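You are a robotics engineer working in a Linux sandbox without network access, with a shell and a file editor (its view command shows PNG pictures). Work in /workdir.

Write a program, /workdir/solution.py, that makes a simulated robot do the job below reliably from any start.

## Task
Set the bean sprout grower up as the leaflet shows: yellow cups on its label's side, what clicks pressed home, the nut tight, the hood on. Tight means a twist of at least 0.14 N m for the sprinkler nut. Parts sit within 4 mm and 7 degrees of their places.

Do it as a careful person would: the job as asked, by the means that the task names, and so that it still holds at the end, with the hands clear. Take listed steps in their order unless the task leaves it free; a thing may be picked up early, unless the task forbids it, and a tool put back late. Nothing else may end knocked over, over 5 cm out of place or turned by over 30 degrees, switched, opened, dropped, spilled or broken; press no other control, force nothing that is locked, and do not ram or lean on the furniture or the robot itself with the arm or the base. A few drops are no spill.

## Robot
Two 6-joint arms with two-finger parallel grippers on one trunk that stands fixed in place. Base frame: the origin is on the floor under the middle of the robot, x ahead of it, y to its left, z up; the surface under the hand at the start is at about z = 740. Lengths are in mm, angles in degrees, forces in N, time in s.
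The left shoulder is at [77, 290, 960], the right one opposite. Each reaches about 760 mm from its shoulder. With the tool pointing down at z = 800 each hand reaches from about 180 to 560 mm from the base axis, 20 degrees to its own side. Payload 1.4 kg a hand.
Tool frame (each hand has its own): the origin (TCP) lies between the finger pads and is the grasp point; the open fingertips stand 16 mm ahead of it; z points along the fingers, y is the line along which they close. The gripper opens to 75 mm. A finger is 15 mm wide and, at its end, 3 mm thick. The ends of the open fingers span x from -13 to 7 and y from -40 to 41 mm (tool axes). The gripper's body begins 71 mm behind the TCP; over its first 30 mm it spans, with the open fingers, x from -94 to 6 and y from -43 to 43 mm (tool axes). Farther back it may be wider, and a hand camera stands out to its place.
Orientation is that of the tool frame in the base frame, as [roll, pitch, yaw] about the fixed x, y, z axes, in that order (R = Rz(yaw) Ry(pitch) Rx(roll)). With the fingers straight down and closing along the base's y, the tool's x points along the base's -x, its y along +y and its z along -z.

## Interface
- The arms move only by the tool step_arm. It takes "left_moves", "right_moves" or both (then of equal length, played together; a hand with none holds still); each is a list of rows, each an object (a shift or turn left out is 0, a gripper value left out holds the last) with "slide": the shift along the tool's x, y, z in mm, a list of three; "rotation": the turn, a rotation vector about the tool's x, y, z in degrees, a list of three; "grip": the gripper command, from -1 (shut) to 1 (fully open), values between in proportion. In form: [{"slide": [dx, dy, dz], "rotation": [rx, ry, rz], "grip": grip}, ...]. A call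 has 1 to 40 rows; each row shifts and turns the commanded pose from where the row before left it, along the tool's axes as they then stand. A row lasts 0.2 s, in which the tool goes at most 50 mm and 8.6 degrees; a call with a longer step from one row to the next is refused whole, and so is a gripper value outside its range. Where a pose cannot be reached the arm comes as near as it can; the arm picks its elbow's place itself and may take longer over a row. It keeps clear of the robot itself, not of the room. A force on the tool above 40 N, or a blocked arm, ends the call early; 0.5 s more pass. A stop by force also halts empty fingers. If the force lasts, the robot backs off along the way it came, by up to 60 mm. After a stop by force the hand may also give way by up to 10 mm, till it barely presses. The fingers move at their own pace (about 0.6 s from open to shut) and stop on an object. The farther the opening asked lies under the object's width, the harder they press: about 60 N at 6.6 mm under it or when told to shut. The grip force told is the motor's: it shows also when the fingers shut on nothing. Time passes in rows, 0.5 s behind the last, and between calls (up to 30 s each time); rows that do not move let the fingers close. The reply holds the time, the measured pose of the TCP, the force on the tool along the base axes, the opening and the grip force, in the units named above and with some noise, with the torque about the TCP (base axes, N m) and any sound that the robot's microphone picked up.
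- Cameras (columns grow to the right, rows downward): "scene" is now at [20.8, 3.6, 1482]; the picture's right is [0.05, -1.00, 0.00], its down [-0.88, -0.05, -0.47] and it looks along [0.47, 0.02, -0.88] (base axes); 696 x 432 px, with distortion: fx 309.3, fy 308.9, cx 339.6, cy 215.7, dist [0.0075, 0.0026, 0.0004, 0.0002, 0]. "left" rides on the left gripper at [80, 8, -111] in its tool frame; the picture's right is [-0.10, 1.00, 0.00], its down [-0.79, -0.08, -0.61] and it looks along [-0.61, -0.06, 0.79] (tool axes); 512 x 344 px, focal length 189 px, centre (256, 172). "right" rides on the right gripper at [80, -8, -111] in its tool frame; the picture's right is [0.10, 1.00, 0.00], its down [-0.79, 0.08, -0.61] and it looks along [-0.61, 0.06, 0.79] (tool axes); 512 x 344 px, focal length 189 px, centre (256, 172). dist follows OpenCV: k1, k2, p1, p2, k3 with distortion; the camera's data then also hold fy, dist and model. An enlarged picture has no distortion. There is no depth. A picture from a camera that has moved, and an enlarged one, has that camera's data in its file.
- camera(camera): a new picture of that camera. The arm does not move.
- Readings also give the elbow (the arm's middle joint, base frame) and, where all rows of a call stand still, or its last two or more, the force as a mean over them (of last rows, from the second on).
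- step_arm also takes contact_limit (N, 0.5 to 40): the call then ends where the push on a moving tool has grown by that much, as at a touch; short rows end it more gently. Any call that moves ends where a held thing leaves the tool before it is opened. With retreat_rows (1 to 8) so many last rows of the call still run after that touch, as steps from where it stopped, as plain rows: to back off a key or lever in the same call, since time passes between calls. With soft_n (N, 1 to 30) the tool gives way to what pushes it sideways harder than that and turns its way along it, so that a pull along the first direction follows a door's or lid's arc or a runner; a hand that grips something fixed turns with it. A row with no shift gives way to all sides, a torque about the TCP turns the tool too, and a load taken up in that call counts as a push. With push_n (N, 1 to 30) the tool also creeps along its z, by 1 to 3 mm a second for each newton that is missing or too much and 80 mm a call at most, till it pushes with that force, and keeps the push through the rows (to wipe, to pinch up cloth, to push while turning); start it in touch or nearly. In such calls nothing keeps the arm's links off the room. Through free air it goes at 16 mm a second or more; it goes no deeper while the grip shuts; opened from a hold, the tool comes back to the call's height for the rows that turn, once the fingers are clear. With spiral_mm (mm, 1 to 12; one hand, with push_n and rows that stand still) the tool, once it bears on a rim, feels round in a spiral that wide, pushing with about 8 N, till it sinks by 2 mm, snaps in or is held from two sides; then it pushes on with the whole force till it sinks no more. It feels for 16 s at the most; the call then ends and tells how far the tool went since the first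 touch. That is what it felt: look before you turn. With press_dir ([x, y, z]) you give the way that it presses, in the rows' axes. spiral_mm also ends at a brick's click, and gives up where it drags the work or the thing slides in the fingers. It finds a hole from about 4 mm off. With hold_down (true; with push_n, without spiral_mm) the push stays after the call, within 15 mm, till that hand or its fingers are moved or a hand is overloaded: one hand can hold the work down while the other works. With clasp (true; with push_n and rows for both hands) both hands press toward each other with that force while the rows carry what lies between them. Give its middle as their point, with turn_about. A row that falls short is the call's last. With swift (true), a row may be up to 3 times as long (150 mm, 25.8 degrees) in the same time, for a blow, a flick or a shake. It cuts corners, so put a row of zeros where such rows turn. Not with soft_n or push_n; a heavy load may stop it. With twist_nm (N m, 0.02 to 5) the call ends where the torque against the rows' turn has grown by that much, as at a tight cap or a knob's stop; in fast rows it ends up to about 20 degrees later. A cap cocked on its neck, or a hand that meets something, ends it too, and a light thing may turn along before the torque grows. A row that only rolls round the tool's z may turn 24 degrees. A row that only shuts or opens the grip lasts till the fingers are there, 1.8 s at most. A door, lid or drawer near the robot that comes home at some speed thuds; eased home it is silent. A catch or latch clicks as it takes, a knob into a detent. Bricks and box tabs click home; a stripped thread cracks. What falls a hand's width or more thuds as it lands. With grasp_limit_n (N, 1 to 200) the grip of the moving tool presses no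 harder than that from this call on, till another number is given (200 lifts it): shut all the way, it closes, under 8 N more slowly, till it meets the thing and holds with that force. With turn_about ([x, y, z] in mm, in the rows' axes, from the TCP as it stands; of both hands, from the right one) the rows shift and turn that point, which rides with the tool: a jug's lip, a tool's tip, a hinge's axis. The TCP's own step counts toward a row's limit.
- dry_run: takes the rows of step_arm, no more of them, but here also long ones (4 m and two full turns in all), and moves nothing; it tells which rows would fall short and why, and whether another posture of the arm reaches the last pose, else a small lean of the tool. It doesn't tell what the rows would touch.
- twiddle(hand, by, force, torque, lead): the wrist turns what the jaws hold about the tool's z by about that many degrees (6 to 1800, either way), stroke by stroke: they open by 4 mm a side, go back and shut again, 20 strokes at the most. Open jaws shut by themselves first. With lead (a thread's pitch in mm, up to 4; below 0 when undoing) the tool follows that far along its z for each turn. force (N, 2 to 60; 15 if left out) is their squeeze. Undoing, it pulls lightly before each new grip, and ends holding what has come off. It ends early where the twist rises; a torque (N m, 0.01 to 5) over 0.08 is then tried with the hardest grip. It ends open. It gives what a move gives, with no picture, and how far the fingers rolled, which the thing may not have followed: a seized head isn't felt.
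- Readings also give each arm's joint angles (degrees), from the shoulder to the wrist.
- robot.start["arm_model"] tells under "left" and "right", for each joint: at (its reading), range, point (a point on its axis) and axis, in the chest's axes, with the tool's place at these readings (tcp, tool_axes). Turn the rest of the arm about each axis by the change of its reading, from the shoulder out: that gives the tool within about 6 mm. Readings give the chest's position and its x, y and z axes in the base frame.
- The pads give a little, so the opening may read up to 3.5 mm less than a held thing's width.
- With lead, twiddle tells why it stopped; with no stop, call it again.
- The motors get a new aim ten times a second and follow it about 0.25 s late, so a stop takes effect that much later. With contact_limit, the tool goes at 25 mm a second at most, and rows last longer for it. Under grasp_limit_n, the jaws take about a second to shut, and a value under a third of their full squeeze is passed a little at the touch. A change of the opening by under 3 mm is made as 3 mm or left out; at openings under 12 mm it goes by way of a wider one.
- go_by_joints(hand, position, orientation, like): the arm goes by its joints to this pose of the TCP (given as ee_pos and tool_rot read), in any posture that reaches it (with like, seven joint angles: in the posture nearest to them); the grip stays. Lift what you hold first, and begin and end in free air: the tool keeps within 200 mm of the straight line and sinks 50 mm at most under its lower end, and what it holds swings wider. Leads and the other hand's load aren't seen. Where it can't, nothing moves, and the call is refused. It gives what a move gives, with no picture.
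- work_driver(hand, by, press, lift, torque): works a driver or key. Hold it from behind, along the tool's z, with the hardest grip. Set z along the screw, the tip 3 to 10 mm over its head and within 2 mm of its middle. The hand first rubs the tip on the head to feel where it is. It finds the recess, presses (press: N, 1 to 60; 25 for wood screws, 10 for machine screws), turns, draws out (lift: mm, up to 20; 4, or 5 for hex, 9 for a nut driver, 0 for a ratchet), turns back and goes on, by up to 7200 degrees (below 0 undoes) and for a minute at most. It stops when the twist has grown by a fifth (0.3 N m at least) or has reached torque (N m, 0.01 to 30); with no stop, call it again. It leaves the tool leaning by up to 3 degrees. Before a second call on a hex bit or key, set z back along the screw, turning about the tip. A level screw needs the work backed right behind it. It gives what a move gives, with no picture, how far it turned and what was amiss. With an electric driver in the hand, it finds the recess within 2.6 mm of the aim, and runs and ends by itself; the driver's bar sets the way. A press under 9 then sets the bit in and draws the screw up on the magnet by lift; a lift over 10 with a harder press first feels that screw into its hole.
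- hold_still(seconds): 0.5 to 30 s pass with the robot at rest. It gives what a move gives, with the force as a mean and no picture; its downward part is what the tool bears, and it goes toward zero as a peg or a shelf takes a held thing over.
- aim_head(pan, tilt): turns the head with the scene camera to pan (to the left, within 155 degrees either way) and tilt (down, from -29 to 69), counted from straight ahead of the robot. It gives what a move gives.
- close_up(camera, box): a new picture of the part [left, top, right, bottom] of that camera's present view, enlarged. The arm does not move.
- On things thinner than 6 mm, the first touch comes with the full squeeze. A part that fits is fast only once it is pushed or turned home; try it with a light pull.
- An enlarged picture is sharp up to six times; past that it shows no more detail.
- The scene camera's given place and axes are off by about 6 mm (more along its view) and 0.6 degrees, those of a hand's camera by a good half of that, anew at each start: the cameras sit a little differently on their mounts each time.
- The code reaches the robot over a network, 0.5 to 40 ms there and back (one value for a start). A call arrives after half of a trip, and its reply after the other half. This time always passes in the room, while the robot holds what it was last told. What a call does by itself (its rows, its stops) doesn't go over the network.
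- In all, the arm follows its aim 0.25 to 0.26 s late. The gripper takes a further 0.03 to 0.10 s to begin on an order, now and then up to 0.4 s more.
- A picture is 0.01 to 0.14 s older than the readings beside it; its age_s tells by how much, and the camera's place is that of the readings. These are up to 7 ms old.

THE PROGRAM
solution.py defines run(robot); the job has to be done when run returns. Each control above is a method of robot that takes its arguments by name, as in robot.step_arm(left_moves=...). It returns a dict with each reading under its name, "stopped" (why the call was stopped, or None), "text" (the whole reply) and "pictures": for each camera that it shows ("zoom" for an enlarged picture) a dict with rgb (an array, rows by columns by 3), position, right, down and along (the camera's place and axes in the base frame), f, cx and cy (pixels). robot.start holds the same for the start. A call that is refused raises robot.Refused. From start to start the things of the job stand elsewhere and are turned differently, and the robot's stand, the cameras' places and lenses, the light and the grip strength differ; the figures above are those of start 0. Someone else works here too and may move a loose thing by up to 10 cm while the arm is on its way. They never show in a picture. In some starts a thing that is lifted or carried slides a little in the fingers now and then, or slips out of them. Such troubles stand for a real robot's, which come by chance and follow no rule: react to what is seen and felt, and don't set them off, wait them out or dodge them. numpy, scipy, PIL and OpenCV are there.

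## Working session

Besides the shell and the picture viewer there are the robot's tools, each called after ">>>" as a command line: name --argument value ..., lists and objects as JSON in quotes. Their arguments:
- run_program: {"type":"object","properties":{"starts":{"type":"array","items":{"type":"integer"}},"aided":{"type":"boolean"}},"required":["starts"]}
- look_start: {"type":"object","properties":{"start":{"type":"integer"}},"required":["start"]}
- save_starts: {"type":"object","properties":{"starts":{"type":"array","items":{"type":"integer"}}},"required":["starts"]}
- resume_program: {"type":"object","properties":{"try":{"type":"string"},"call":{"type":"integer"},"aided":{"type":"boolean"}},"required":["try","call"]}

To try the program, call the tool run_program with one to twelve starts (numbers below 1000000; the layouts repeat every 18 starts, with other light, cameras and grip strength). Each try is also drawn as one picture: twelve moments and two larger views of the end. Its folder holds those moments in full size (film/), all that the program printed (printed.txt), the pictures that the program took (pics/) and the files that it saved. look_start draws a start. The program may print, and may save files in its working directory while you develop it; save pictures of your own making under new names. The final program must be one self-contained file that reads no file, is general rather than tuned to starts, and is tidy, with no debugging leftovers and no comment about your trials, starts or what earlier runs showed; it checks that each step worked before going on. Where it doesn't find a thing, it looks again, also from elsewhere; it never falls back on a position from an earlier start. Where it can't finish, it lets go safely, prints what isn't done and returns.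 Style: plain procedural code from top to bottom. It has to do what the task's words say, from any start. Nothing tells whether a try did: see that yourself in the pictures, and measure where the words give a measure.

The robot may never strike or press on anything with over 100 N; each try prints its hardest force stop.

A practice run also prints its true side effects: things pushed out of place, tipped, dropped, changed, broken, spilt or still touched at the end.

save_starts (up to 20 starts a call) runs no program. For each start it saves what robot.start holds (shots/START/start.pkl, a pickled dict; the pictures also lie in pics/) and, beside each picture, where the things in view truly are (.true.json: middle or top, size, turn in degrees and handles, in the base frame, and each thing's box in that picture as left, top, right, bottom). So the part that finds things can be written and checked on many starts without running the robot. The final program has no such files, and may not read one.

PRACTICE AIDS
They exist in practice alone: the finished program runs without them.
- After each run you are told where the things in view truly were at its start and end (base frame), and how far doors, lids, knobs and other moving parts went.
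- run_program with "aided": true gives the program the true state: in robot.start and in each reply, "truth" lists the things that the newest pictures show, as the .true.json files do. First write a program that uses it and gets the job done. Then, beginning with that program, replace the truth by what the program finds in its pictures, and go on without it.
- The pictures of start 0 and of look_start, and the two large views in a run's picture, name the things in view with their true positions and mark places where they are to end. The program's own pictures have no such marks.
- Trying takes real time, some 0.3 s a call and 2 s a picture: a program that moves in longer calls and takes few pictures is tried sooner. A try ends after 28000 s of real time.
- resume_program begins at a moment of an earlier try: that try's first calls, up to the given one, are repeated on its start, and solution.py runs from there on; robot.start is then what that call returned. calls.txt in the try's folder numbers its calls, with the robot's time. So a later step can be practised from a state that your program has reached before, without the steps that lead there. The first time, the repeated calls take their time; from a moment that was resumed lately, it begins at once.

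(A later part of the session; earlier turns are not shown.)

```bash
cd /workdir; cat src/1_kin.py src/2_vis.py
```

```text
import numpy as np
import cv2
from scipy.spatial.transform import Rotation

# ---------------------------------------------------------------- poses (mm, degrees)

def turn(axis, deg):
    """Rotation matrices about x, y or z (axis 0, 1, 2), for one angle or an array of them."""
    a = np.radians(np.asarray(deg, float))
    R = np.zeros(a.shape + (3, 3))
    i, j = (axis + 1) % 3, (axis + 2) % 3
    R[..., axis, axis] = 1
    R[..., i, i] = R[..., j, j] = np.cos(a)
    R[..., j, i] = np.sin(a)
    R[..., i, j] = -np.sin(a)
    return R


def frame(p=(0, 0, 0), R=np.eye(3)):
    p, R = np.asarray(p, float), np.asarray(R, float)
    T = np.zeros(np.broadcast_shapes(p.shape[:-1], R.shape[:-2]) + (4, 4))
    T[..., :3, :3], T[..., :3, 3], T[..., 3, 3] = R, p, 1
    return T


def inv(T):
    return np.linalg.inv(T)


def apply(T, points):
    return np.asarray(points, float) @ T[:3, :3].T + T[:3, 3]


def unit(v):
    v = np.asarray(v, float)
    return v / np.maximum(np.linalg.norm(v, axis=-1, keepdims=True), 1e-12)


def rotvec(R):
    return Rotation.from_matrix(R).as_rotvec(degrees=True)


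def rotmat(w):
    return Rotation.from_rotvec(np.array(w, float), degrees=True).as_matrix()


def shifted(T, d):
    return frame(T[..., :3, 3] + d, T[..., :3, :3])


def between(A, B, shares):
    """Poses on the straight way from A to B."""
    s = np.asarray(shares, float)[:, None]
    w = rotvec(A[:3, :3].T @ B[:3, :3])
    return frame(A[:3, 3] + s * (B[:3, 3] - A[:3, 3]), A[:3, :3] @ rotmat(s * w))


def tool_pose(p, yaw, lean):
    """Fingers down and closing level; lean > 0 tips them away from the hand's camera."""
    return frame(p, turn(2, yaw) @ turn(1, 180 - np.asarray(lean, float)))


# ---------------------------------------------------------------- the arms' kinematics

SIDE = {'left': 1, 'right': -1}
UPPER_ARM, FOREARM, WRIST_DROP = 264.0, np.array([245.0, 0, 60.0]), 74.0
WRIST_TO_TCP = np.array([43.8, 0, 166.25])
JOINT_LOW = np.array([-140, -88, 2, -88, -88, -118.0])
JOINT_HIGH = np.array([140, 118, 175, 88, 88, 118.0])


def shoulder(hand):
    return np.array([60.2, 0.1 + 300 * SIDE[hand], 960.0])


def chain(hand, q):
    """The tool's pose, and a point on and the direction of each joint's axis."""
    q = np.asarray(q, float)
    R1 = turn(2, q[..., 0])
    R4 = R1 @ turn(1, q[..., 1] + q[..., 2] + q[..., 3] - 180)
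    R5 = R4 @ turn(0, q[..., 4])
    R = R5 @ turn(2, q[..., 5]) @ turn(1, 180)
    p2 = shoulder(hand) + 20 * R1[..., 0]
    p3 = p2 + UPPER_ARM * (R1 @ turn(1, q[..., 1]))[..., 2]
    p4 = p3 + R1 @ turn(1, q[..., 1] + q[..., 2] - 90) @ FOREARM
    p5 = p4 - WRIST_DROP * R4[..., 2]
    points = np.stack([shoulder(hand) + 0 * p2, p2, p3, p4, p5, p5], -2)
    axes = np.stack([R1[..., 2], R1[..., 1], R1[..., 1], R1[..., 1], R4[..., 0], R5[..., 2]], -2)
    return frame(p5 + R @ WRIST_TO_TCP, R), points, axes


def forward(hand, q):
    return chain(hand, q)[0]


def jacobian(hand, q, point):
    """Motion of a point that rides with the tool (mm) and the tool's turn (rad), per radian of each joint."""
    _, points, axes = chain(hand, q)
    return np.vstack([np.cross(axes, point - points).T, axes.T])


def inverse(hand, T):
    """Joint angles for tool poses, and the degrees that are left to the nearest limit (below 0: out of reach)."""
    R = T[..., :3, :3] @ turn(1, 180)
    w = T[..., :3, 3] - T[..., :3, :3] @ WRIST_TO_TCP - shoulder(hand)
    q1 = np.degrees(np.arctan2(w[..., 1], w[..., 0]))
    R = turn(2, -q1) @ R
    pitch = np.arctan2(R[..., 0, 2], R[..., 2, 2])
    q5 = np.degrees(np.arcsin(np.clip(-R[..., 1, 2], -1, 1)))
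    q6 = np.degrees(np.arctan2(R[..., 1, 0], R[..., 1, 1]))
    out = np.hypot(w[..., 0], w[..., 1]) - 20 + WRIST_DROP * np.sin(pitch)
    up = w[..., 2] + WRIST_DROP * np.cos(pitch)
    fore, span = np.linalg.norm(FOREARM), np.hypot(out, up)
    bend = np.arccos(np.clip((span ** 2 - UPPER_ARM ** 2 - fore ** 2) / (2 * UPPER_ARM * fore), -1, 1))
    q2 = np.degrees(np.arctan2(out, up) - np.arctan2(fore * np.sin(bend), UPPER_ARM + fore * np.cos(bend)))
    q3 = np.degrees(bend + np.arctan2(FOREARM[2], FOREARM[0]))
    q = np.stack([q1, q2, q3, np.degrees(pitch) + 180 - q2 - q3, q5, q6], -1)
    room = np.minimum(q - JOINT_LOW, JOINT_HIGH - q).min(-1)
    return q, np.minimum(room, np.where(bend > 0, np.degrees(bend) - 10, UPPER_ARM + fore - span - 10))

# ---------------------------------------------------------------- shapes and their edges

def loft(rings, smooth=False):
    """The skin over closed rings of points: its triangles, and its edges with the normals on both sides."""
    A = np.asarray(rings, float)
    B = np.roll(A, -1, 1)
    normal = unit(np.cross(B[1:] - A[:-1], A[1:] - B[:-1]))
    around = np.stack([A[1:-1], B[1:-1], normal[:-1], normal[1:]], 2).reshape(-1, 4, 3)
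    along = np.stack([A[:-1], A[1:], np.roll(normal, 1, 1), normal], 2).reshape(-1, 4, 3)
    edges = np.concatenate([around, along])
    cosine = (edges[:, 2] * edges[:, 3]).sum(1)
    faces = np.concatenate([np.stack(t, 2).reshape(-1, 3, 3) for t in ((A[:-1], B[:-1], B[1:]), (A[:-1], B[1:], A[1:]))])
    faces = faces[np.linalg.norm(np.cross(faces[:, 1] - faces[:, 0], faces[:, 2] - faces[:, 0]), axis=1) > 1e-6]
    keep = cosine < 0.9999
    return dict(faces=faces, edges=edges[keep], sharp=(cosine[keep] < 0.87) & (not smooth))


def ring(r, z, sides=32, at=(0, 0), phase=0):
    a = np.radians(phase + np.arange(sides) * 360 / sides)
    return np.c_[at[0] + r * np.cos(a), at[1] + r * np.sin(a), np.full(sides, z)]


def oblong(x, y, z, at=(0, 0), per_side=1):
    corners = np.array([[x, y, 0], [-x, y, 0], [-x, -y, 0], [x, -y, 0], [x, y, 0]]) + [at[0], at[1], z]
    return np.concatenate([np.linspace(a, b, per_side, endpoint=False) for a, b in zip(corners, corners[1:])])


def lathe(profile, smooth=False, **how):
    return loft([ring(r, z, **how) for r, z in profile], smooth)


def square(profile, at=(0, 0)):
    return loft([oblong(r, r, z, at) for r, z in profile])


def block(x, y, low, high, at=(0, 0)):
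    return loft([oblong(0, 0, low, at), oblong(x, y, low, at), oblong(x, y, high, at), oblong(0, 0, high, at)])


def join(*shapes):
    return {key: np.concatenate([s[key] for s in shapes]) for key in ('faces', 'edges', 'sharp')}


def moved(shape, T):
    edges = shape['edges'] @ T[:3, :3].T
    edges[:, :2] += T[:3, 3]
    return dict(faces=apply(T, shape['faces']), edges=edges, sharp=shape['sharp'])


# ---------------------------------------------------------------- fitting shapes to pictures

def make_view(picture, pose=None):
    """A picture with its camera's pose (as told, unless a better one is given)."""
    rgb = picture['rgb']
    if pose is None:
        axes = np.array([picture[k] for k in ('right', 'down', 'along')]).T
        pose = frame(picture['position'], Rotation.from_matrix(axes).as_matrix())
    tone = cv2.GaussianBlur(rgb.astype(np.float32) + 24, (0, 0), 0.8)
    return dict(rgb=rgb, tone=tone, pose=pose, f=picture['f'], size=np.array(rgb.shape[1::-1]),
                centre=np.array([picture['cx'], picture['cy']]) - 0.5)


def pixels(view, points):
    """Where points, given in the camera's frame, show."""
    return view['centre'] + view['f'] * points[..., :2] / np.maximum(points[..., 2:], 1.0)


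def hidden(points, faces, slack=0.6):
    """Which points lie behind the triangles (all in the camera's frame)."""
    a, b, c = faces[:, 0], faces[:, 1], faces[:, 2]
    normal = np.cross(b - a, c - a)
    offset = (normal * a).sum(1)
    rays, corners = (p[..., :2] / np.maximum(p[..., 2:], 1.0) for p in (points, faces))
    aside = (corners.min(1) > rays.max(0, initial=-9)) | (corners.max(1) < rays.min(0, initial=9))
    a, b, c, normal, offset = (v[(offset < 0) & ~aside.any(1)] for v in (a, b, c, normal, offset))
    inside = np.ones((len(points), len(a)), bool)
    for u, v in ((a, b), (b, c), (c, a)):
        inside &= points @ np.cross(u, v).T <= 0
    behind = (points @ normal.T - offset) / np.linalg.norm(normal, axis=1) < -0.05
    reach = 1 - slack / np.linalg.norm(points, axis=1, keepdims=True)
    return (inside & behind & (reach * (points @ normal.T) < offset)).any(1)


def edge_points(view, shape, T, blockers=None, count=400, margin=-3):
    """Points on the edges that the camera sees, and the edges' directions, in the shape's frame."""
    C = inv(view['pose']) @ T
    edges = shape['edges']
    to_eye = inv(C)[:3, 3] - (edges[:, 0] + edges[:, 1]) / 2
    front = (edges[:, 2:] * to_eye[:, None]).sum(2) > 0
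    index = np.flatnonzero((front[:, 0] != front[:, 1]) | (shape['sharp'] & front.any(1)))
    length = np.linalg.norm(edges[index, 1] - edges[index, 0], axis=1)
    ends = np.cumsum(length)
    at = (np.arange(4 * count) + 0.5) * ends[-1] / (4 * count)
    k = np.searchsorted(ends, at)
    index, share = index[k], 1 - (ends[k] - at) / length[k]
    step = edges[index, 1] - edges[index, 0]
    points = edges[index, 0] + share[:, None] * step
    seen = apply(C, points)
    uv = pixels(view, seen)
    keep = np.flatnonzero((seen[:, 2] > 15) & (uv > -margin).all(1) & (uv < view['size'] + margin).all(1))
    keep = keep[::max(1, round(len(keep) / (1.5 * count)))]
    faces = apply(C, shape['faces'])
    if blockers is not None:
        faces = np.concatenate([faces, apply(inv(view['pose']), blockers)])
    keep = keep[~hidden(seen[keep], faces)]
    return points[keep], unit(step[keep])


def edge_normals(view, seen, directions):
    uv = pixels(view, seen)
    tangent = unit(pixels(view, seen + 0.1 * directions) - uv)
    return uv, np.c_[-tangent[:, 1], tangent[:, 0]]


def find_edges(view, uv, normal, span):
    """For each point, the offset (pixels) of the likeliest edge along its normal, and that edge's weight."""
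    steps = np.arange(-span - 2, span + 3)
    tangent = np.c_[normal[:, 1], -normal[:, 0]]
    profile = 0
    for side in (-2, 0, 2):
        at = (uv + side * tangent)[:, None] + steps[:, None] * normal[:, None]
        profile = profile + cv2.remap(view['tone'], at.astype(np.float32), None, cv2.INTER_LINEAR,
                                      borderMode=cv2.BORDER_REPLICATE) / 3
    rise = profile[:, 2:] - profile[:, :-2]
    contrast = np.linalg.norm(rise / profile[:, 1:-1], axis=2)[:, 1:-1]
    slope = np.linalg.norm(rise, axis=2)
    before, here, after = slope[:, :-2], slope[:, 1:-1], slope[:, 2:]
    offset = steps[2:-2] + np.clip(0.5 * (after - before) / np.maximum(2 * here - before - after, 1e-6), -0.5, 0.5)
    weight = np.where((here >= before) & (here >= after), contrast ** 2 / (contrast ** 2 + 0.07 ** 2), 0)
    if span <= 4:
        # an edge in the picture belongs to the nearest of the shape's edges that run side by side
        apart = uv - uv[:, None]
        across, lengthwise = (apart * normal[:, None]).sum(2), (apart * tangent[:, None]).sum(2)
        beside = (np.abs(normal @ normal.T) > 0.97) & (np.abs(lengthwise) < 12)
        beside &= np.abs(across) > 1.2 + 0.1 * np.abs(lengthwise)
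        low = np.where(beside & (across < 0), across, -99).max(1, keepdims=True)
        high = np.where(beside & (across > 0), across, 99).min(1, keepdims=True)
        weight = weight * (offset > low / 2) * (offset < high / 2)
    best = (weight * np.exp(-(offset / span) ** 2)).argmax(1)[:, None]
    return np.take_along_axis(offset, best, 1)[:, 0], np.take_along_axis(weight, best, 1)[:, 0]


def refine(views, shape, T, doubt, blockers=None, spans=(10, 7, 5, 3, 2, 2), prior=None, count=400):
    """Pull the pose T onto the edges in the views. doubt: its spread along and about its own axes.

    Gives the pose, the share of the edges that were found, and the pose's information matrix."""
    prior = T if prior is None else prior
    stiff = np.diag(1 / np.asarray(doubt, float) ** 2)
    for n, span in enumerate(spans):
        if n % 2 == 0:
            samples = [edge_points(v, shape, T, blockers, count) for v in views]
        rows, offsets, weights = [], [], []
        for view, (points, directions) in zip(views, samples):
            if len(points) < 5:
                continue
            C = inv(view['pose']) @ T
            seen = apply(C, points)
            uv, normal = edge_normals(view, seen, directions @ C[:3, :3].T)
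            offset, weight = find_edges(view, uv, normal, span)
            pull = view['f'] / seen[:, 2:] * np.c_[normal, -(normal * seen[:, :2]).sum(1) / seen[:, 2]] @ C[:3, :3]
            rows.append(np.c_[pull, np.radians(np.cross(points, pull))])
            offsets.append(offset)
            weights.append(weight)
        if not rows:
            return T, 0.0, stiff
        J, offset, weight = np.concatenate(rows), np.concatenate(offsets), np.concatenate(weights)
        D = inv(T) @ prior
        back = np.r_[D[:3, 3], rotvec(D[:3, :3])]
        step = np.zeros(6)
        for width in (0.7 * span, 0.4 * span, 0.3 * span):
            w = 0.3 * weight / (1 + ((offset - J @ step) / width) ** 2) ** 2
            info = J.T @ (w[:, None] * J)
            step = np.linalg.solve(info + stiff, J.T @ (w * offset) + stiff @ back)
        T = T @ frame(step[:3], rotmat(step[3:]))
    return T, float(np.mean(weight * np.exp(-((offset - J @ step) / 1.2) ** 2))), info


def edge_maps(view, blur):
    """Per direction, how near each pixel is to an edge of that direction."""
    if ('maps', blur) not in view:
        gx, gy = (cv2.Sobel(np.log(view['tone']), cv2.CV_32F, d, 1 - d) / 4 for d in (1, 0))
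        xx, yy, xy = (gx * gx).sum(2), (gy * gy).sum(2), (gx * gy).sum(2)
        power = xx + yy
        angle = np.arctan2(2 * xy, xx - yy)
        strength = power / (power + 0.09 ** 2) * np.hypot(2 * xy, xx - yy) / (power + 1e-9)
        maps = []
        for k in range(12):
            m = (strength * np.maximum(np.cos(angle - k * np.pi / 6), 0) ** 4).astype(np.float32)
            m = cv2.dilate(m, np.ones((blur, blur), np.uint8))
            m = cv2.GaussianBlur(m, (0, 0), 0.5 * blur) - 0.7 * cv2.blur(m, (8 * blur + 1, 8 * blur + 1))
            maps.append(np.pad(m, 1, constant_values=0.1))
        view['maps', blur] = np.array(maps)
    return view['maps', blur]


def slide(view, shape, T, reach, blur=4, blockers=None, count=120):
    """Slide the shape across the line of sight, by up to reach mm, to where its edges fit best."""
    C = inv(view['pose']) @ T
    scale = view['f'] / max(C[2, 3], 40.0)
    radius = min(reach * scale, 260)
    points, directions = edge_points(view, shape, T, blockers, count, margin=0.3 * radius)
    if len(points) < 5:
        return T, 0.0
    seen = apply(C, points)
    uv, normal = edge_normals(view, seen, directions @ C[:3, :3].T)
    kind = np.round(np.arctan2(normal[:, 1], normal[:, 0]) * 12 / np.pi).astype(int) % 12
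    line = np.arange(-(radius // blur), radius // blur + 1) * blur
    shifts = np.stack(np.meshgrid(line, line), -1).reshape(-1, 2)
    shifts = shifts[np.linalg.norm(shifts, axis=1) <= radius]
    depth = np.median(seen[:, 2])
    at = np.clip(uv + shifts[:, None] * (depth / seen[:, 2:]) + 1.5, 0, view['size'] + 1).astype(int)
    score = edge_maps(view, blur)[kind, at[..., 1], at[..., 0]].mean(1)
    best = score.argmax()
    return shifted(T, view['pose'][:3, :2] @ shifts[best] * depth / view['f']), float(score[best])


def locate(view, shape, guesses, reach, doubt, blockers=None, keep=3, blur=4):
    """The best fit that starts from any of the guesses."""
    found = sorted((slide(view, shape, T, reach, blur, blockers) for T in guesses), key=lambda r: -r[1])
    fits = [refine([view], shape, T, doubt, blockers, (2 * blur, 2 * blur, 6, 4, 3, 3, 2, 2), count=250)
            for T, _ in found[:keep]]
    return max(fits, key=lambda r: r[1])
```

```bash
cd /workdir; cat src/3_parts.py src/4_arm.py
```

```text
# ---------------------------------------------------------------- the parts (origin: middle of the underside)

CORNERS = [(1, 1), (1, -1), (-1, 1), (-1, -1)]
QUARTERS = [frame(R=turn(2, a)) for a in (0, 90, 180, 270)]
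SHAPES = {
    'robot': block(151, 433, 700, 850),
    'board': block(170, 410, -9, 0),
    'tank': join(square([(0, 0), (92, 0), (92, 37), (85, 37), (85, 48.3), (83.4, 51), (82, 51), (82, 6), (0, 6)]),
                 square([(25, 6), (23.6, 6), (23.6, 13), (21.4, 13), (21.4, 6), (20, 6)]),
                 lathe([(0, 6), (5, 6), (5, 13.7), (3.6, 16.1), (0, 16.1)], at=(0, -48), sides=20),
                 *[block(6, 6, 6, 39.5, (76 * a, 76 * b)) for a, b in CORNERS]),
    'cap': lathe([(4, 8), (5.5, 8), (5.5, 0), (11, 0), (11, 17), (8, 20), (0, 20)]),
    'pump': join(square([(0, 0), (18, 0), (20, 2), (20, 20), (9, 20)]),
                 lathe([(14, 20), (13.1, 20), (13.1, 30), (8.7, 30), (8.7, 18), (0, 18)])),
    'deck': join(square([(78, 0), (79.5, 0), (79.5, 4.5), (78, 4.5)]),
                 lathe([(16, 4.5), (15, 4.5), (15, 30), (8.5, 30), (8.5, 0)]),
                 *[loft([oblong(39.75, 39.75, 0, (39.75 * a, 39.75 * b), 8), ring(26.1, 0, 32, (40 * a, 40 * b), 45),
                         ring(26.1, 4.5, 32, (40 * a, 40 * b), 45), oblong(39.75, 39.75, 4.5, (39.75 * a, 39.75 * b), 8)])
                   for a, b in CORNERS]),
    'riser': lathe([(0, 0), (8, 0), (8, 82), (3.9, 82), (3.9, 106), (2.9, 107), (0, 107)], sides=24),
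    'holder': lathe([(0, 0), (16.1, 0), (16.1, 20), (8.8, 20), (8.8, 0)]),
    'cup': lathe([(0, 0), (23, 0), (25, 11.4), (29.3, 11.4), (29.3, 15.5), (27.3, 15.5), (27.3, 55), (24.1, 55),
                  (24.1, 20), (0, 20)]),
    'weight': join(lathe([(0, 0), (23, 0), (23, 2.5), (0, 2.5)]),
                   lathe([(0, 2.5), (7.1, 2.5), (7.1, 12.6), (9.1, 18.3), (9.1, 27), (5, 30.4), (0, 31)], True, sides=20)),
    'cross': join(lathe([(4.5, 4), (4.5, 0), (13.2, 0), (13.2, 10), (4.5, 10), (4.5, 4)]),
                  *[moved(block(16.5, 5.6, 0.6, 9.3, (28.5, 0)), T) for T in QUARTERS]),
    'nut': join(lathe([(0, 0), (7, 0), (7, 3.6), (15, 3.6), (15, 14.6), (5, 14.6)], sides=10),
                lathe([(5.3, 14.61), (4.3, 14.61), (4.3, 13.6)], sides=20)),
    'hood': join(square([(83, 100), (90.5, 100), (90.5, 105), (82, 105), (82, 100), (83, 100)]),
                 square([(88, 0), (90.5, 0), (90.5, 6), (87.3, 6), (87.3, 0), (88, 0)]),
                 lathe([(0, 105), (11.9, 105), (11.9, 112), (13.9, 119), (13.9, 125), (7, 128.6), (0, 129)], True)),
}

# Solids to keep clear of: x, y, bottom, top, half length, half width, corner radius, wall (99: filled)
SOLIDS = {
    'robot': [(0, 0, 0, 860, 163, 445, 0, 999)] + [(60, y, 860, 1015, 61, 61, 61, 99) for y in (300, -300)],
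    'table': [(0, 0, -60, 0, 900, 900, 0, 999)],
    'board': [(0, 0, -30, 0, 170, 410, 0, 999)],
    'tank': [(0, 0, 0, 37, 92, 92, 0, 10), (0, 0, 0, 51, 85, 85, 0, 3), (0, 0, 0, 6, 92, 92, 0, 99),
             (0, 0, 0, 13, 23.6, 23.6, 0, 2.2)],
    'cap': [(0, 0, 0, 20, 11, 11, 11, 99)],
    'pump': [(0, 0, 0, 20, 20, 20, 0, 99), (0, 0, 20, 30, 13.1, 13.1, 13.1, 99)],
    'deck': [(0, 0, 0, 4.5, 79.5, 79.5, 0, 99), (0, 0, 0, 30, 15, 15, 15, 99)],
    'riser': [(0, 0, 0, 82, 8, 8, 8, 99), (0, 0, 82, 107, 4, 4, 4, 99)],
    'holder': [(0, 0, 0, 20, 16, 16, 16, 99)],
    'cup': [(0, 0, 0, 55, 27.3, 27.3, 27.3, 3.2), (0, 0, 0, 33, 27.3, 27.3, 27.3, 99)],
    'weight': [(0, 0, 0, 3, 23, 23, 23, 99), (0, 0, 0, 31, 9.1, 9.1, 9.1, 99)],
    'cross': [(0, 0, 0, 10, 45, 5.6, 0, 99), (0, 0, 0, 10, 5.6, 45, 0, 99), (0, 0, 0, 10, 13.2, 13.2, 13.2, 99)],
    'nut': [(0, 0, 0, 15, 14.3, 14.3, 14.3, 99)],
    'hood': [(0, 0, 0, 105, 90.5, 90.5, 0, 99), (0, 0, 105, 129, 13.9, 13.9, 13.9, 99)],
}

# width: between the pads; tips: height of the fingertips on the part; out: from the part's axis to the pads;
# facets: the turn from one grip to the next; squeeze: N; free: lift that frees it; repeat: turn that leaves it the same;
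# entry: how far above its seat it starts to engage; play: how far off it may come down; press: N
PARTS = {
    'cap': dict(width=22, tips=4, out=0, facets=5, squeeze=30, free=10, repeat=5, entry=9.3, play=0.8, press=30),
    'pump': dict(width=26.2, tips=21, out=0, facets=5, squeeze=50, free=10, repeat=90, entry=6.2, play=1.0, press=30),
    'deck': dict(width=30, tips=9, out=0, facets=5, squeeze=50, free=12, repeat=90, entry=11.5, play=1.0, press=3),
    'riser': dict(width=16, tips=55, out=0, facets=5, squeeze=50, free=28, repeat=5, entry=44, play=0.5, press=30),
    'cup': dict(width=54.6, tips=33, out=0, facets=5, squeeze=20, free=10, repeat=5, entry=11.4, play=1.2, press=3),
    'weight': dict(width=18.2, tips=13, out=0, facets=5, squeeze=30, free=10, repeat=5, entry=15, play=0.8, press=3),
    'cross': dict(width=11.2, tips=-1, out=28, facets=90, squeeze=50, free=15, repeat=90, entry=25, play=0.5, press=3),
    'nut': dict(width=28.5, tips=3, out=0, facets=36, squeeze=30, free=10, repeat=1, entry=3, play=0.35, press=3),
    'hood': dict(width=27.8, tips=110, out=0, facets=5, squeeze=60, free=10, repeat=90, entry=14, play=1.0, press=30),
}

# The fingers' sections: z, far x, outer and inner face (from the pad), near x
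FINGER = np.array([(-58, -94, 30, 5, 6), (-45, -65, 20.4, 4, 6), (-30, -45, 14.1, 2, 6), (-15, -28, 7.7, 0.35, 6),
                   (-4.2, -22, 5.5, 0.45, 6), (3, -16, 4.3, 0.25, 6), (11.1, -9, 2.9, 0.35, 6), (16, -7, 2.95, 0.8, 4.2)])


def fingers(width, grow=0.0):
    rings = np.array([[[near + grow, outer + grow, z], [far - grow, inner + 0.5 + grow, z], [far - grow, inner - grow, z],
                       [near - 0.5 + grow, inner - grow, z]] for z, far, outer, inner, near in FINGER[int(grow == 0):]])
    rings = rings + [0, width / 2, grow]
    rings = np.concatenate([rings, np.tile(rings[-1].mean(0), (1, 4, 1))])
    return join(loft(rings, True), loft(rings[:, ::-1] * [1, -1, 1], True))


def hand_balls(hand, width):
    """Balls (x, y, z, radius) that fill the fingers, the gripper, its camera and the wrist."""
    balls = [(-44, 0, -135, 32), (-44, 0, -166, 55), (-44, 0, -240, 50), (90, 9 * SIDE[hand], -121, 17)]
    balls += [(x, 6 * SIDE[hand], -122, 9) for x in (10, 25, 40, 55, 70)]
    balls += [(x, y, -86, 18) for x in (-80, -56, -32, -8) for y in (-29, 0, 29)]
    for z in (14.2, 9, 3, -4, -12, -22, -33, -45, -58):
        far, outer, near = (np.interp(z, FINGER[:, 0], FINGER[:, k]) for k in (1, 2, 4))
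        r = outer / 2 + 0.3
        for x in np.linspace(far + r, near - r, 3 if z > 0 else 4):
            balls += [(x, side * (width / 2 + r), z, r) for side in (1, -1)]
    return np.array(balls)


def part_balls(kind):
    """Small balls on the rims of a part."""
    rims = [oblong(a - 2, b - 2, z, (x, y), 1 + int(max(a, b) / 14)) if corner == 0 else ring(a - 2, z, 8, (x, y))
            for x, y, low, high, a, b, corner, _ in SOLIDS[kind] for z in np.linspace(low + 2, high - 2, 2 + int((high - low) / 40))]
    return np.pad(np.concatenate(rims), ((0, 0), (0, 1)), constant_values=2)


def gaps(poses, balls, things):
    """For each pose of the balls, the least distance to each of the things."""
    points = poses[:, None, :3, 3] + balls[:, :3] @ poses[:, :3, :3].transpose(0, 2, 1)
    least = np.full((len(poses), len(things)), 99.0)
    for k, thing in enumerate(things):
        p = apply(inv(thing['pose']), points)
        for x, y, low, high, a, b, corner, wall in thing['solids']:
            u, v = np.abs(p[..., 0] - x) - a + corner, np.abs(p[..., 1] - y) - b + corner
            side = np.hypot(np.maximum(u, 0), np.maximum(v, 0)) + np.minimum(np.maximum(u, v), 0) - corner
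            side, up = np.maximum(side, -side - wall), np.maximum(p[..., 2] - high, low - p[..., 2])
            gap = np.hypot(np.maximum(side, 0), np.maximum(up, 0)) + np.minimum(np.maximum(side, up), 0)
            least[:, k] = np.minimum(least[:, k], (gap - balls[:, 3]).min(1))
    return least

# ---------------------------------------------------------------- moving the soft arms

ARMS, THINGS, SCENE = {}, {}, {}
STIFFNESS = np.array([80, 80, 80, 10, 10, 10.0])     # N m per radian
UP = np.array([0, 0, 1.0])


class Trouble(Exception):
    """A step did not go as it should."""


def told_pose(reply, hand):
    return frame(reply[hand + '_ee_pos'], Rotation.from_euler('xyz', reply[hand + '_tool_rot'], degrees=True).as_matrix())


def new_arm(robot, hand):
    """q: joints as read; aim: as ordered; sag and band: middle and half width of the lag that friction leaves;
    bias: what the readings of the joints and the arm's place are off by, and spread its covariance."""
    T, view = told_pose(robot.start, hand), make_view(robot.start['pictures'][hand])
    q, mount = inverse(hand, T)[0], inv(T) @ view['pose']
    return dict(robot=robot, hand=hand, q=q, aim=q, width=robot.start[hand + '_width'], held=None, grip=None,
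                sag=np.array([0, -0.2, -0.1, 0, 0, 0]), band=np.array([0.2, 1.3, 0.62, 0.75, 0.55, 0.6]),
                bias=np.zeros(9), spread=np.diag(np.square([1.2, 1.2, 1.2, 2.2, 2.2, 3.5, 4, 4, 4])),
                told_mount=mount, mount=mount, lens=view)


def tool(arm, q=None):
    """Where the tool truly is, at the present or other joint readings."""
    return shifted(forward(arm['hand'], (arm['q'] if q is None else q) + arm['bias'][:6]), arm['bias'][6:])


def joints(arm, T):
    """The joint readings at which the tool truly has these poses, and the room that is left."""
    q = inverse(arm['hand'], shifted(T, -arm['bias'][6:]))
    read = q[0] - arm['bias'][:6]
    limits = np.minimum(read - JOINT_LOW, JOINT_HIGH - read).min(-1)
    return read, np.minimum(np.minimum(q[1] + 3, limits), read[..., 2] - 22)


def rates(arm, point, q=None):
    """How a point that rides with the tool moves (mm) and the tool turns (degrees), per degree of each joint."""
    J = jacobian(arm['hand'], (arm['q'] if q is None else q) + arm['bias'][:6], point - arm['bias'][6:])
    return np.vstack([np.radians(J[:3]), J[3:]])


def order(arm, control, **arguments):
    reply = getattr(arm['robot'], control)(**arguments)
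    for each in ARMS.values():
        each['q'] = inverse(each['hand'], told_pose(reply, each['hand']))[0]
        each['width'] = reply[each['hand'] + '_width']
    log_reply(arm, control, reply)  #D
    return reply


def go_by_joints(arm, q):
    T = forward(arm['hand'], q)
    order(arm, 'go_by_joints', hand=arm['hand'], position=T[:3, 3].tolist(),
          orientation=Rotation.from_matrix(T[:3, :3]).as_euler('xyz', degrees=True).tolist())
    arm['aim'] = q


def send(arm, aims, width=None, pressing=False, **how):
    """Order the joints through these aims, and the fingers to a width. Gives whether a click was heard."""
    rows, pose, click = [], forward(arm['hand'], arm['aim']), False
    for aim in aims:
        step = inv(pose) @ forward(arm['hand'], aim)
        count = 1 + int(max(np.linalg.norm(step[:3, 3]) / 44, np.linalg.norm(rotvec(step[:3, :3])) / 7.6))
        for T in forward(arm['hand'], np.linspace(arm['aim'], aim, count + 1)[1:]):
            step, pose = (inv(pose) @ T).round(9), T
            rows.append(dict(slide=step[:3, 3].tolist(), rotation=rotvec(step[:3, :3]).tolist()))
        arm['aim'] = aim
    if width is not None:
        rows[0]['grip'] = float(np.clip(width / 37.5 - 1, -1, 1))
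    for k in range(0, len(rows), 40):
        reply = order(arm, 'step_arm', **{arm['hand'] + '_moves': rows[k:k + 40]}, **how)
        click = click or clicked(reply)
        if reply['stopped']:
            go_by_joints(arm, arm['q'] + arm['sag'])
            if pressing:
                break
            raise Trouble('the %s arm was stopped: %s' % (arm['hand'], reply['stopped']))
    if not pressing and (np.abs(arm['q'] - arm['aim']) > [5, 5, 5, 9, 9, 9]).any():
        go_by_joints(arm, arm['q'] + arm['sag'])
        raise Trouble('the %s arm fell short' % arm['hand'])
    return click


def clicked(reply):
    return any(word in str(reply.get('heard')) for word in ('snap', 'click'))


def learn_lag(arm, way):
    miss = np.clip(arm['aim'] - arm['q'] - arm['sag'] - way * arm['band'], -1.5, 1.5) * np.abs(way)
    arm['sag'] = arm['sag'] + miss * np.where(np.abs(miss) > 0.35, 0.7, 0.35)
    arm['band'] = np.maximum(arm['band'] + 0.1 * np.clip(miss, -0.3, 0.3) * way, 0.1)


def glide(arm, path, rest=2, width=None, free=True):
    """Take the joints along a path, each ordered ahead by its lag. free: nothing is touched at the end."""
    q, ahead, aims, run = arm['q'], arm['aim'] - arm['q'], [], np.zeros(6)
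    for goal in path:
        way = np.sign(goal - q) * (np.abs(goal - q) > 0.02)
        ahead = np.where(way != 0, arm['sag'] + way * arm['band'], ahead)
        run = np.where(way * run < 0, 0, run) + goal - q
        aims.append(goal + ahead)
        q = goal
    text = send(arm, aims + aims[-1:] * rest, width)
    if free:
        learn_lag(arm, np.sign(run) * (np.abs(run) > 0.6))
    return text


def straight(arm, T, stride=12, **how):
    """Move the tool along a straight line, stride mm a row."""
    here = tool(arm)
    step = inv(here) @ T
    count = 1 + int(max(np.linalg.norm(step[:3, 3]) / stride, np.linalg.norm(rotvec(step[:3, :3])) / 5))
    path, room = joints(arm, between(here, T, np.arange(1, count + 1) / count))
    if room.min() < -4:
        raise Trouble('out of the %s arm\'s reach' % arm['hand'])
    return glide(arm, path, **how)


def nudge(arm, step):
    """Turn some joints by a little while the others rest; a very small turn gets a run-up, to slide and not stick."""
    way, middle = np.sign(step), arm['q'] + arm['sag']
    small = way * (np.abs(step) < 0.45)
    run_up = [middle - small * (arm['band'] + 0.5)] * 2 if small.any() else []
    send(arm, run_up + [middle + step + way * arm['band']] * 4)


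def press(arm, point, force):
    """Push straight down through a point that rides with the tool; a force of 0 takes the push off."""
    wind = np.degrees(np.degrees(rates(arm, point)[2]) * -force / 1000 / STIFFNESS)
    aim = arm['q'] + arm['sag'] + wind + np.clip(4 * wind, -arm['band'], arm['band'])
    return send(arm, list(np.linspace(arm['aim'], aim, 4)[1:]) + [aim], pressing=True)


def feel_in(arm, force):
    """Feel round in a spiral until the held part sinks, and push it on. Gives whether a click was heard."""
    down = -tool(arm)[2, :3]
    reply = order(arm, 'step_arm', **{arm['hand'] + '_moves': [{}] * 5}, push_n=force, spiral_mm=4, press_dir=down.tolist())
    go_by_joints(arm, arm['q'] + arm['sag'])
    return clicked(reply)


def set_fingers(arm, width, squeeze=200):
    send(arm, [arm['aim']], width, grasp_limit_n=squeeze)


# ---------------------------------------------------------------- finding a way

def in_the_way(arm, *leave_out):
    return [t for t in THINGS.values() if t is not arm['held'] and not any(t is other for other in leave_out)]


def load_balls(arm):
    balls = hand_balls(arm['hand'], arm['width'])
    if arm['held'] is None:
        return balls
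    load = part_balls(arm['held']['kind'])
    return np.vstack([balls, np.c_[apply(inv(arm['grip']), load[:, :3]), load[:, 3]]])


def backed_off(arm, T):
    """Joint angles for the pose itself and for poses above it and nearer the shoulder."""
    inward = np.r_[unit(shoulder(arm['hand'])[:2] - T[:2, 3]), 0]
    q, room = joints(arm, shifted(T, np.array([up * UP + back * inward for up in (0, 35, 70, 110, 150, 200)
                                                for back in (0, 50, 120, -50)])))
    return np.vstack([q[:1], q[1:][room[1:] > 2]])


def spaced(arm, corners, stride):
    """Joint angles along the corners, the tool at most stride mm and a few degrees from one to the next."""
    poses, path = tool(arm, np.array(corners)), []
    for a, b, A, B in zip(corners, corners[1:], poses, poses[1:]):
        count = max(np.linalg.norm(B[:3, 3] - A[:3, 3]) / stride, np.linalg.norm(rotvec(A[:3, :3].T @ B[:3, :3])) / 7,
                    np.abs(b - a).max() / 9)
        path += list(np.linspace(a, b, int(np.ceil(count)) + 1)[1:])
    return np.array(path + [corners[-1]])


def travel(arm, T, width=None, margin=22):
    """Take the tool to a pose by the shortest of some ways that keep clear of everything."""
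    goal, room = joints(arm, T)
    if room < -4:
        raise Trouble('out of the %s arm\'s reach' % arm['hand'])
    balls, things = load_balls(arm), in_the_way(arm)
    if width is not None:
        balls = np.vstack([balls, hand_balls(arm['hand'], width)])
    ends = np.array([tool(arm), T])
    end_gaps = gaps(ends, balls, things)

    def shortfall(a, b):
        poses = tool(arm, spaced(arm, [a, b], 16))
        away = np.linalg.norm(poses[:, None, :3, 3] - ends[:, :3, 3], axis=2)
        wanted = np.minimum((end_gaps + 0.3 * away[..., None] - 2).min(1), margin)
        return max(0, (wanted - gaps(poses, balls, things)).max())

    outs, ins = backed_off(arm, ends[0]), backed_off(arm, T)
    out_points, in_points = tool(arm, outs)[:, :3, 3], tool(arm, ins)[:, :3, 3]
    length = (np.linalg.norm(out_points - ends[0, :3, 3], axis=1)[:, None] + np.linalg.norm(in_points - T[:3, 3], axis=1)
              + np.linalg.norm(out_points[:, None] - in_points, axis=2))
    lack = np.maximum.outer([shortfall(arm['q'], q) for q in outs], [shortfall(q, goal) for q in ins])
    best, best_cost = None, np.inf
    for k in np.argsort(length + 60 * lack, axis=None)[:150]:
        i, j = np.unravel_index(k, length.shape)
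        if length[i, j] + 60 * lack[i, j] >= best_cost:
            break
        lack[i, j] = max(lack[i, j], shortfall(outs[i], ins[j]))
        if length[i, j] + 60 * lack[i, j] < best_cost:
            best, best_cost = (i, j), length[i, j] + 60 * lack[i, j]
    note('travel', arm['hand'], T[:3, 3], 'len %.0f lack %.1f' % (length[best], lack[best]))  #D
    if lack[best] > margin - 6:
        raise Trouble('no free way for the %s arm' % arm['hand'])
    path = spaced(arm, [arm['q'], outs[best[0]], ins[best[1]], goal], 40 if arm['held'] is None else 28)
    glide(arm, path, width=width)


def park(arm):
    T = tool_pose([230, 480 * SIDE[arm['hand']], 1020], 0, 0)
    if np.linalg.norm(tool(arm)[:3, 3] - T[:3, 3]) > 40:
        travel(arm, T)
```

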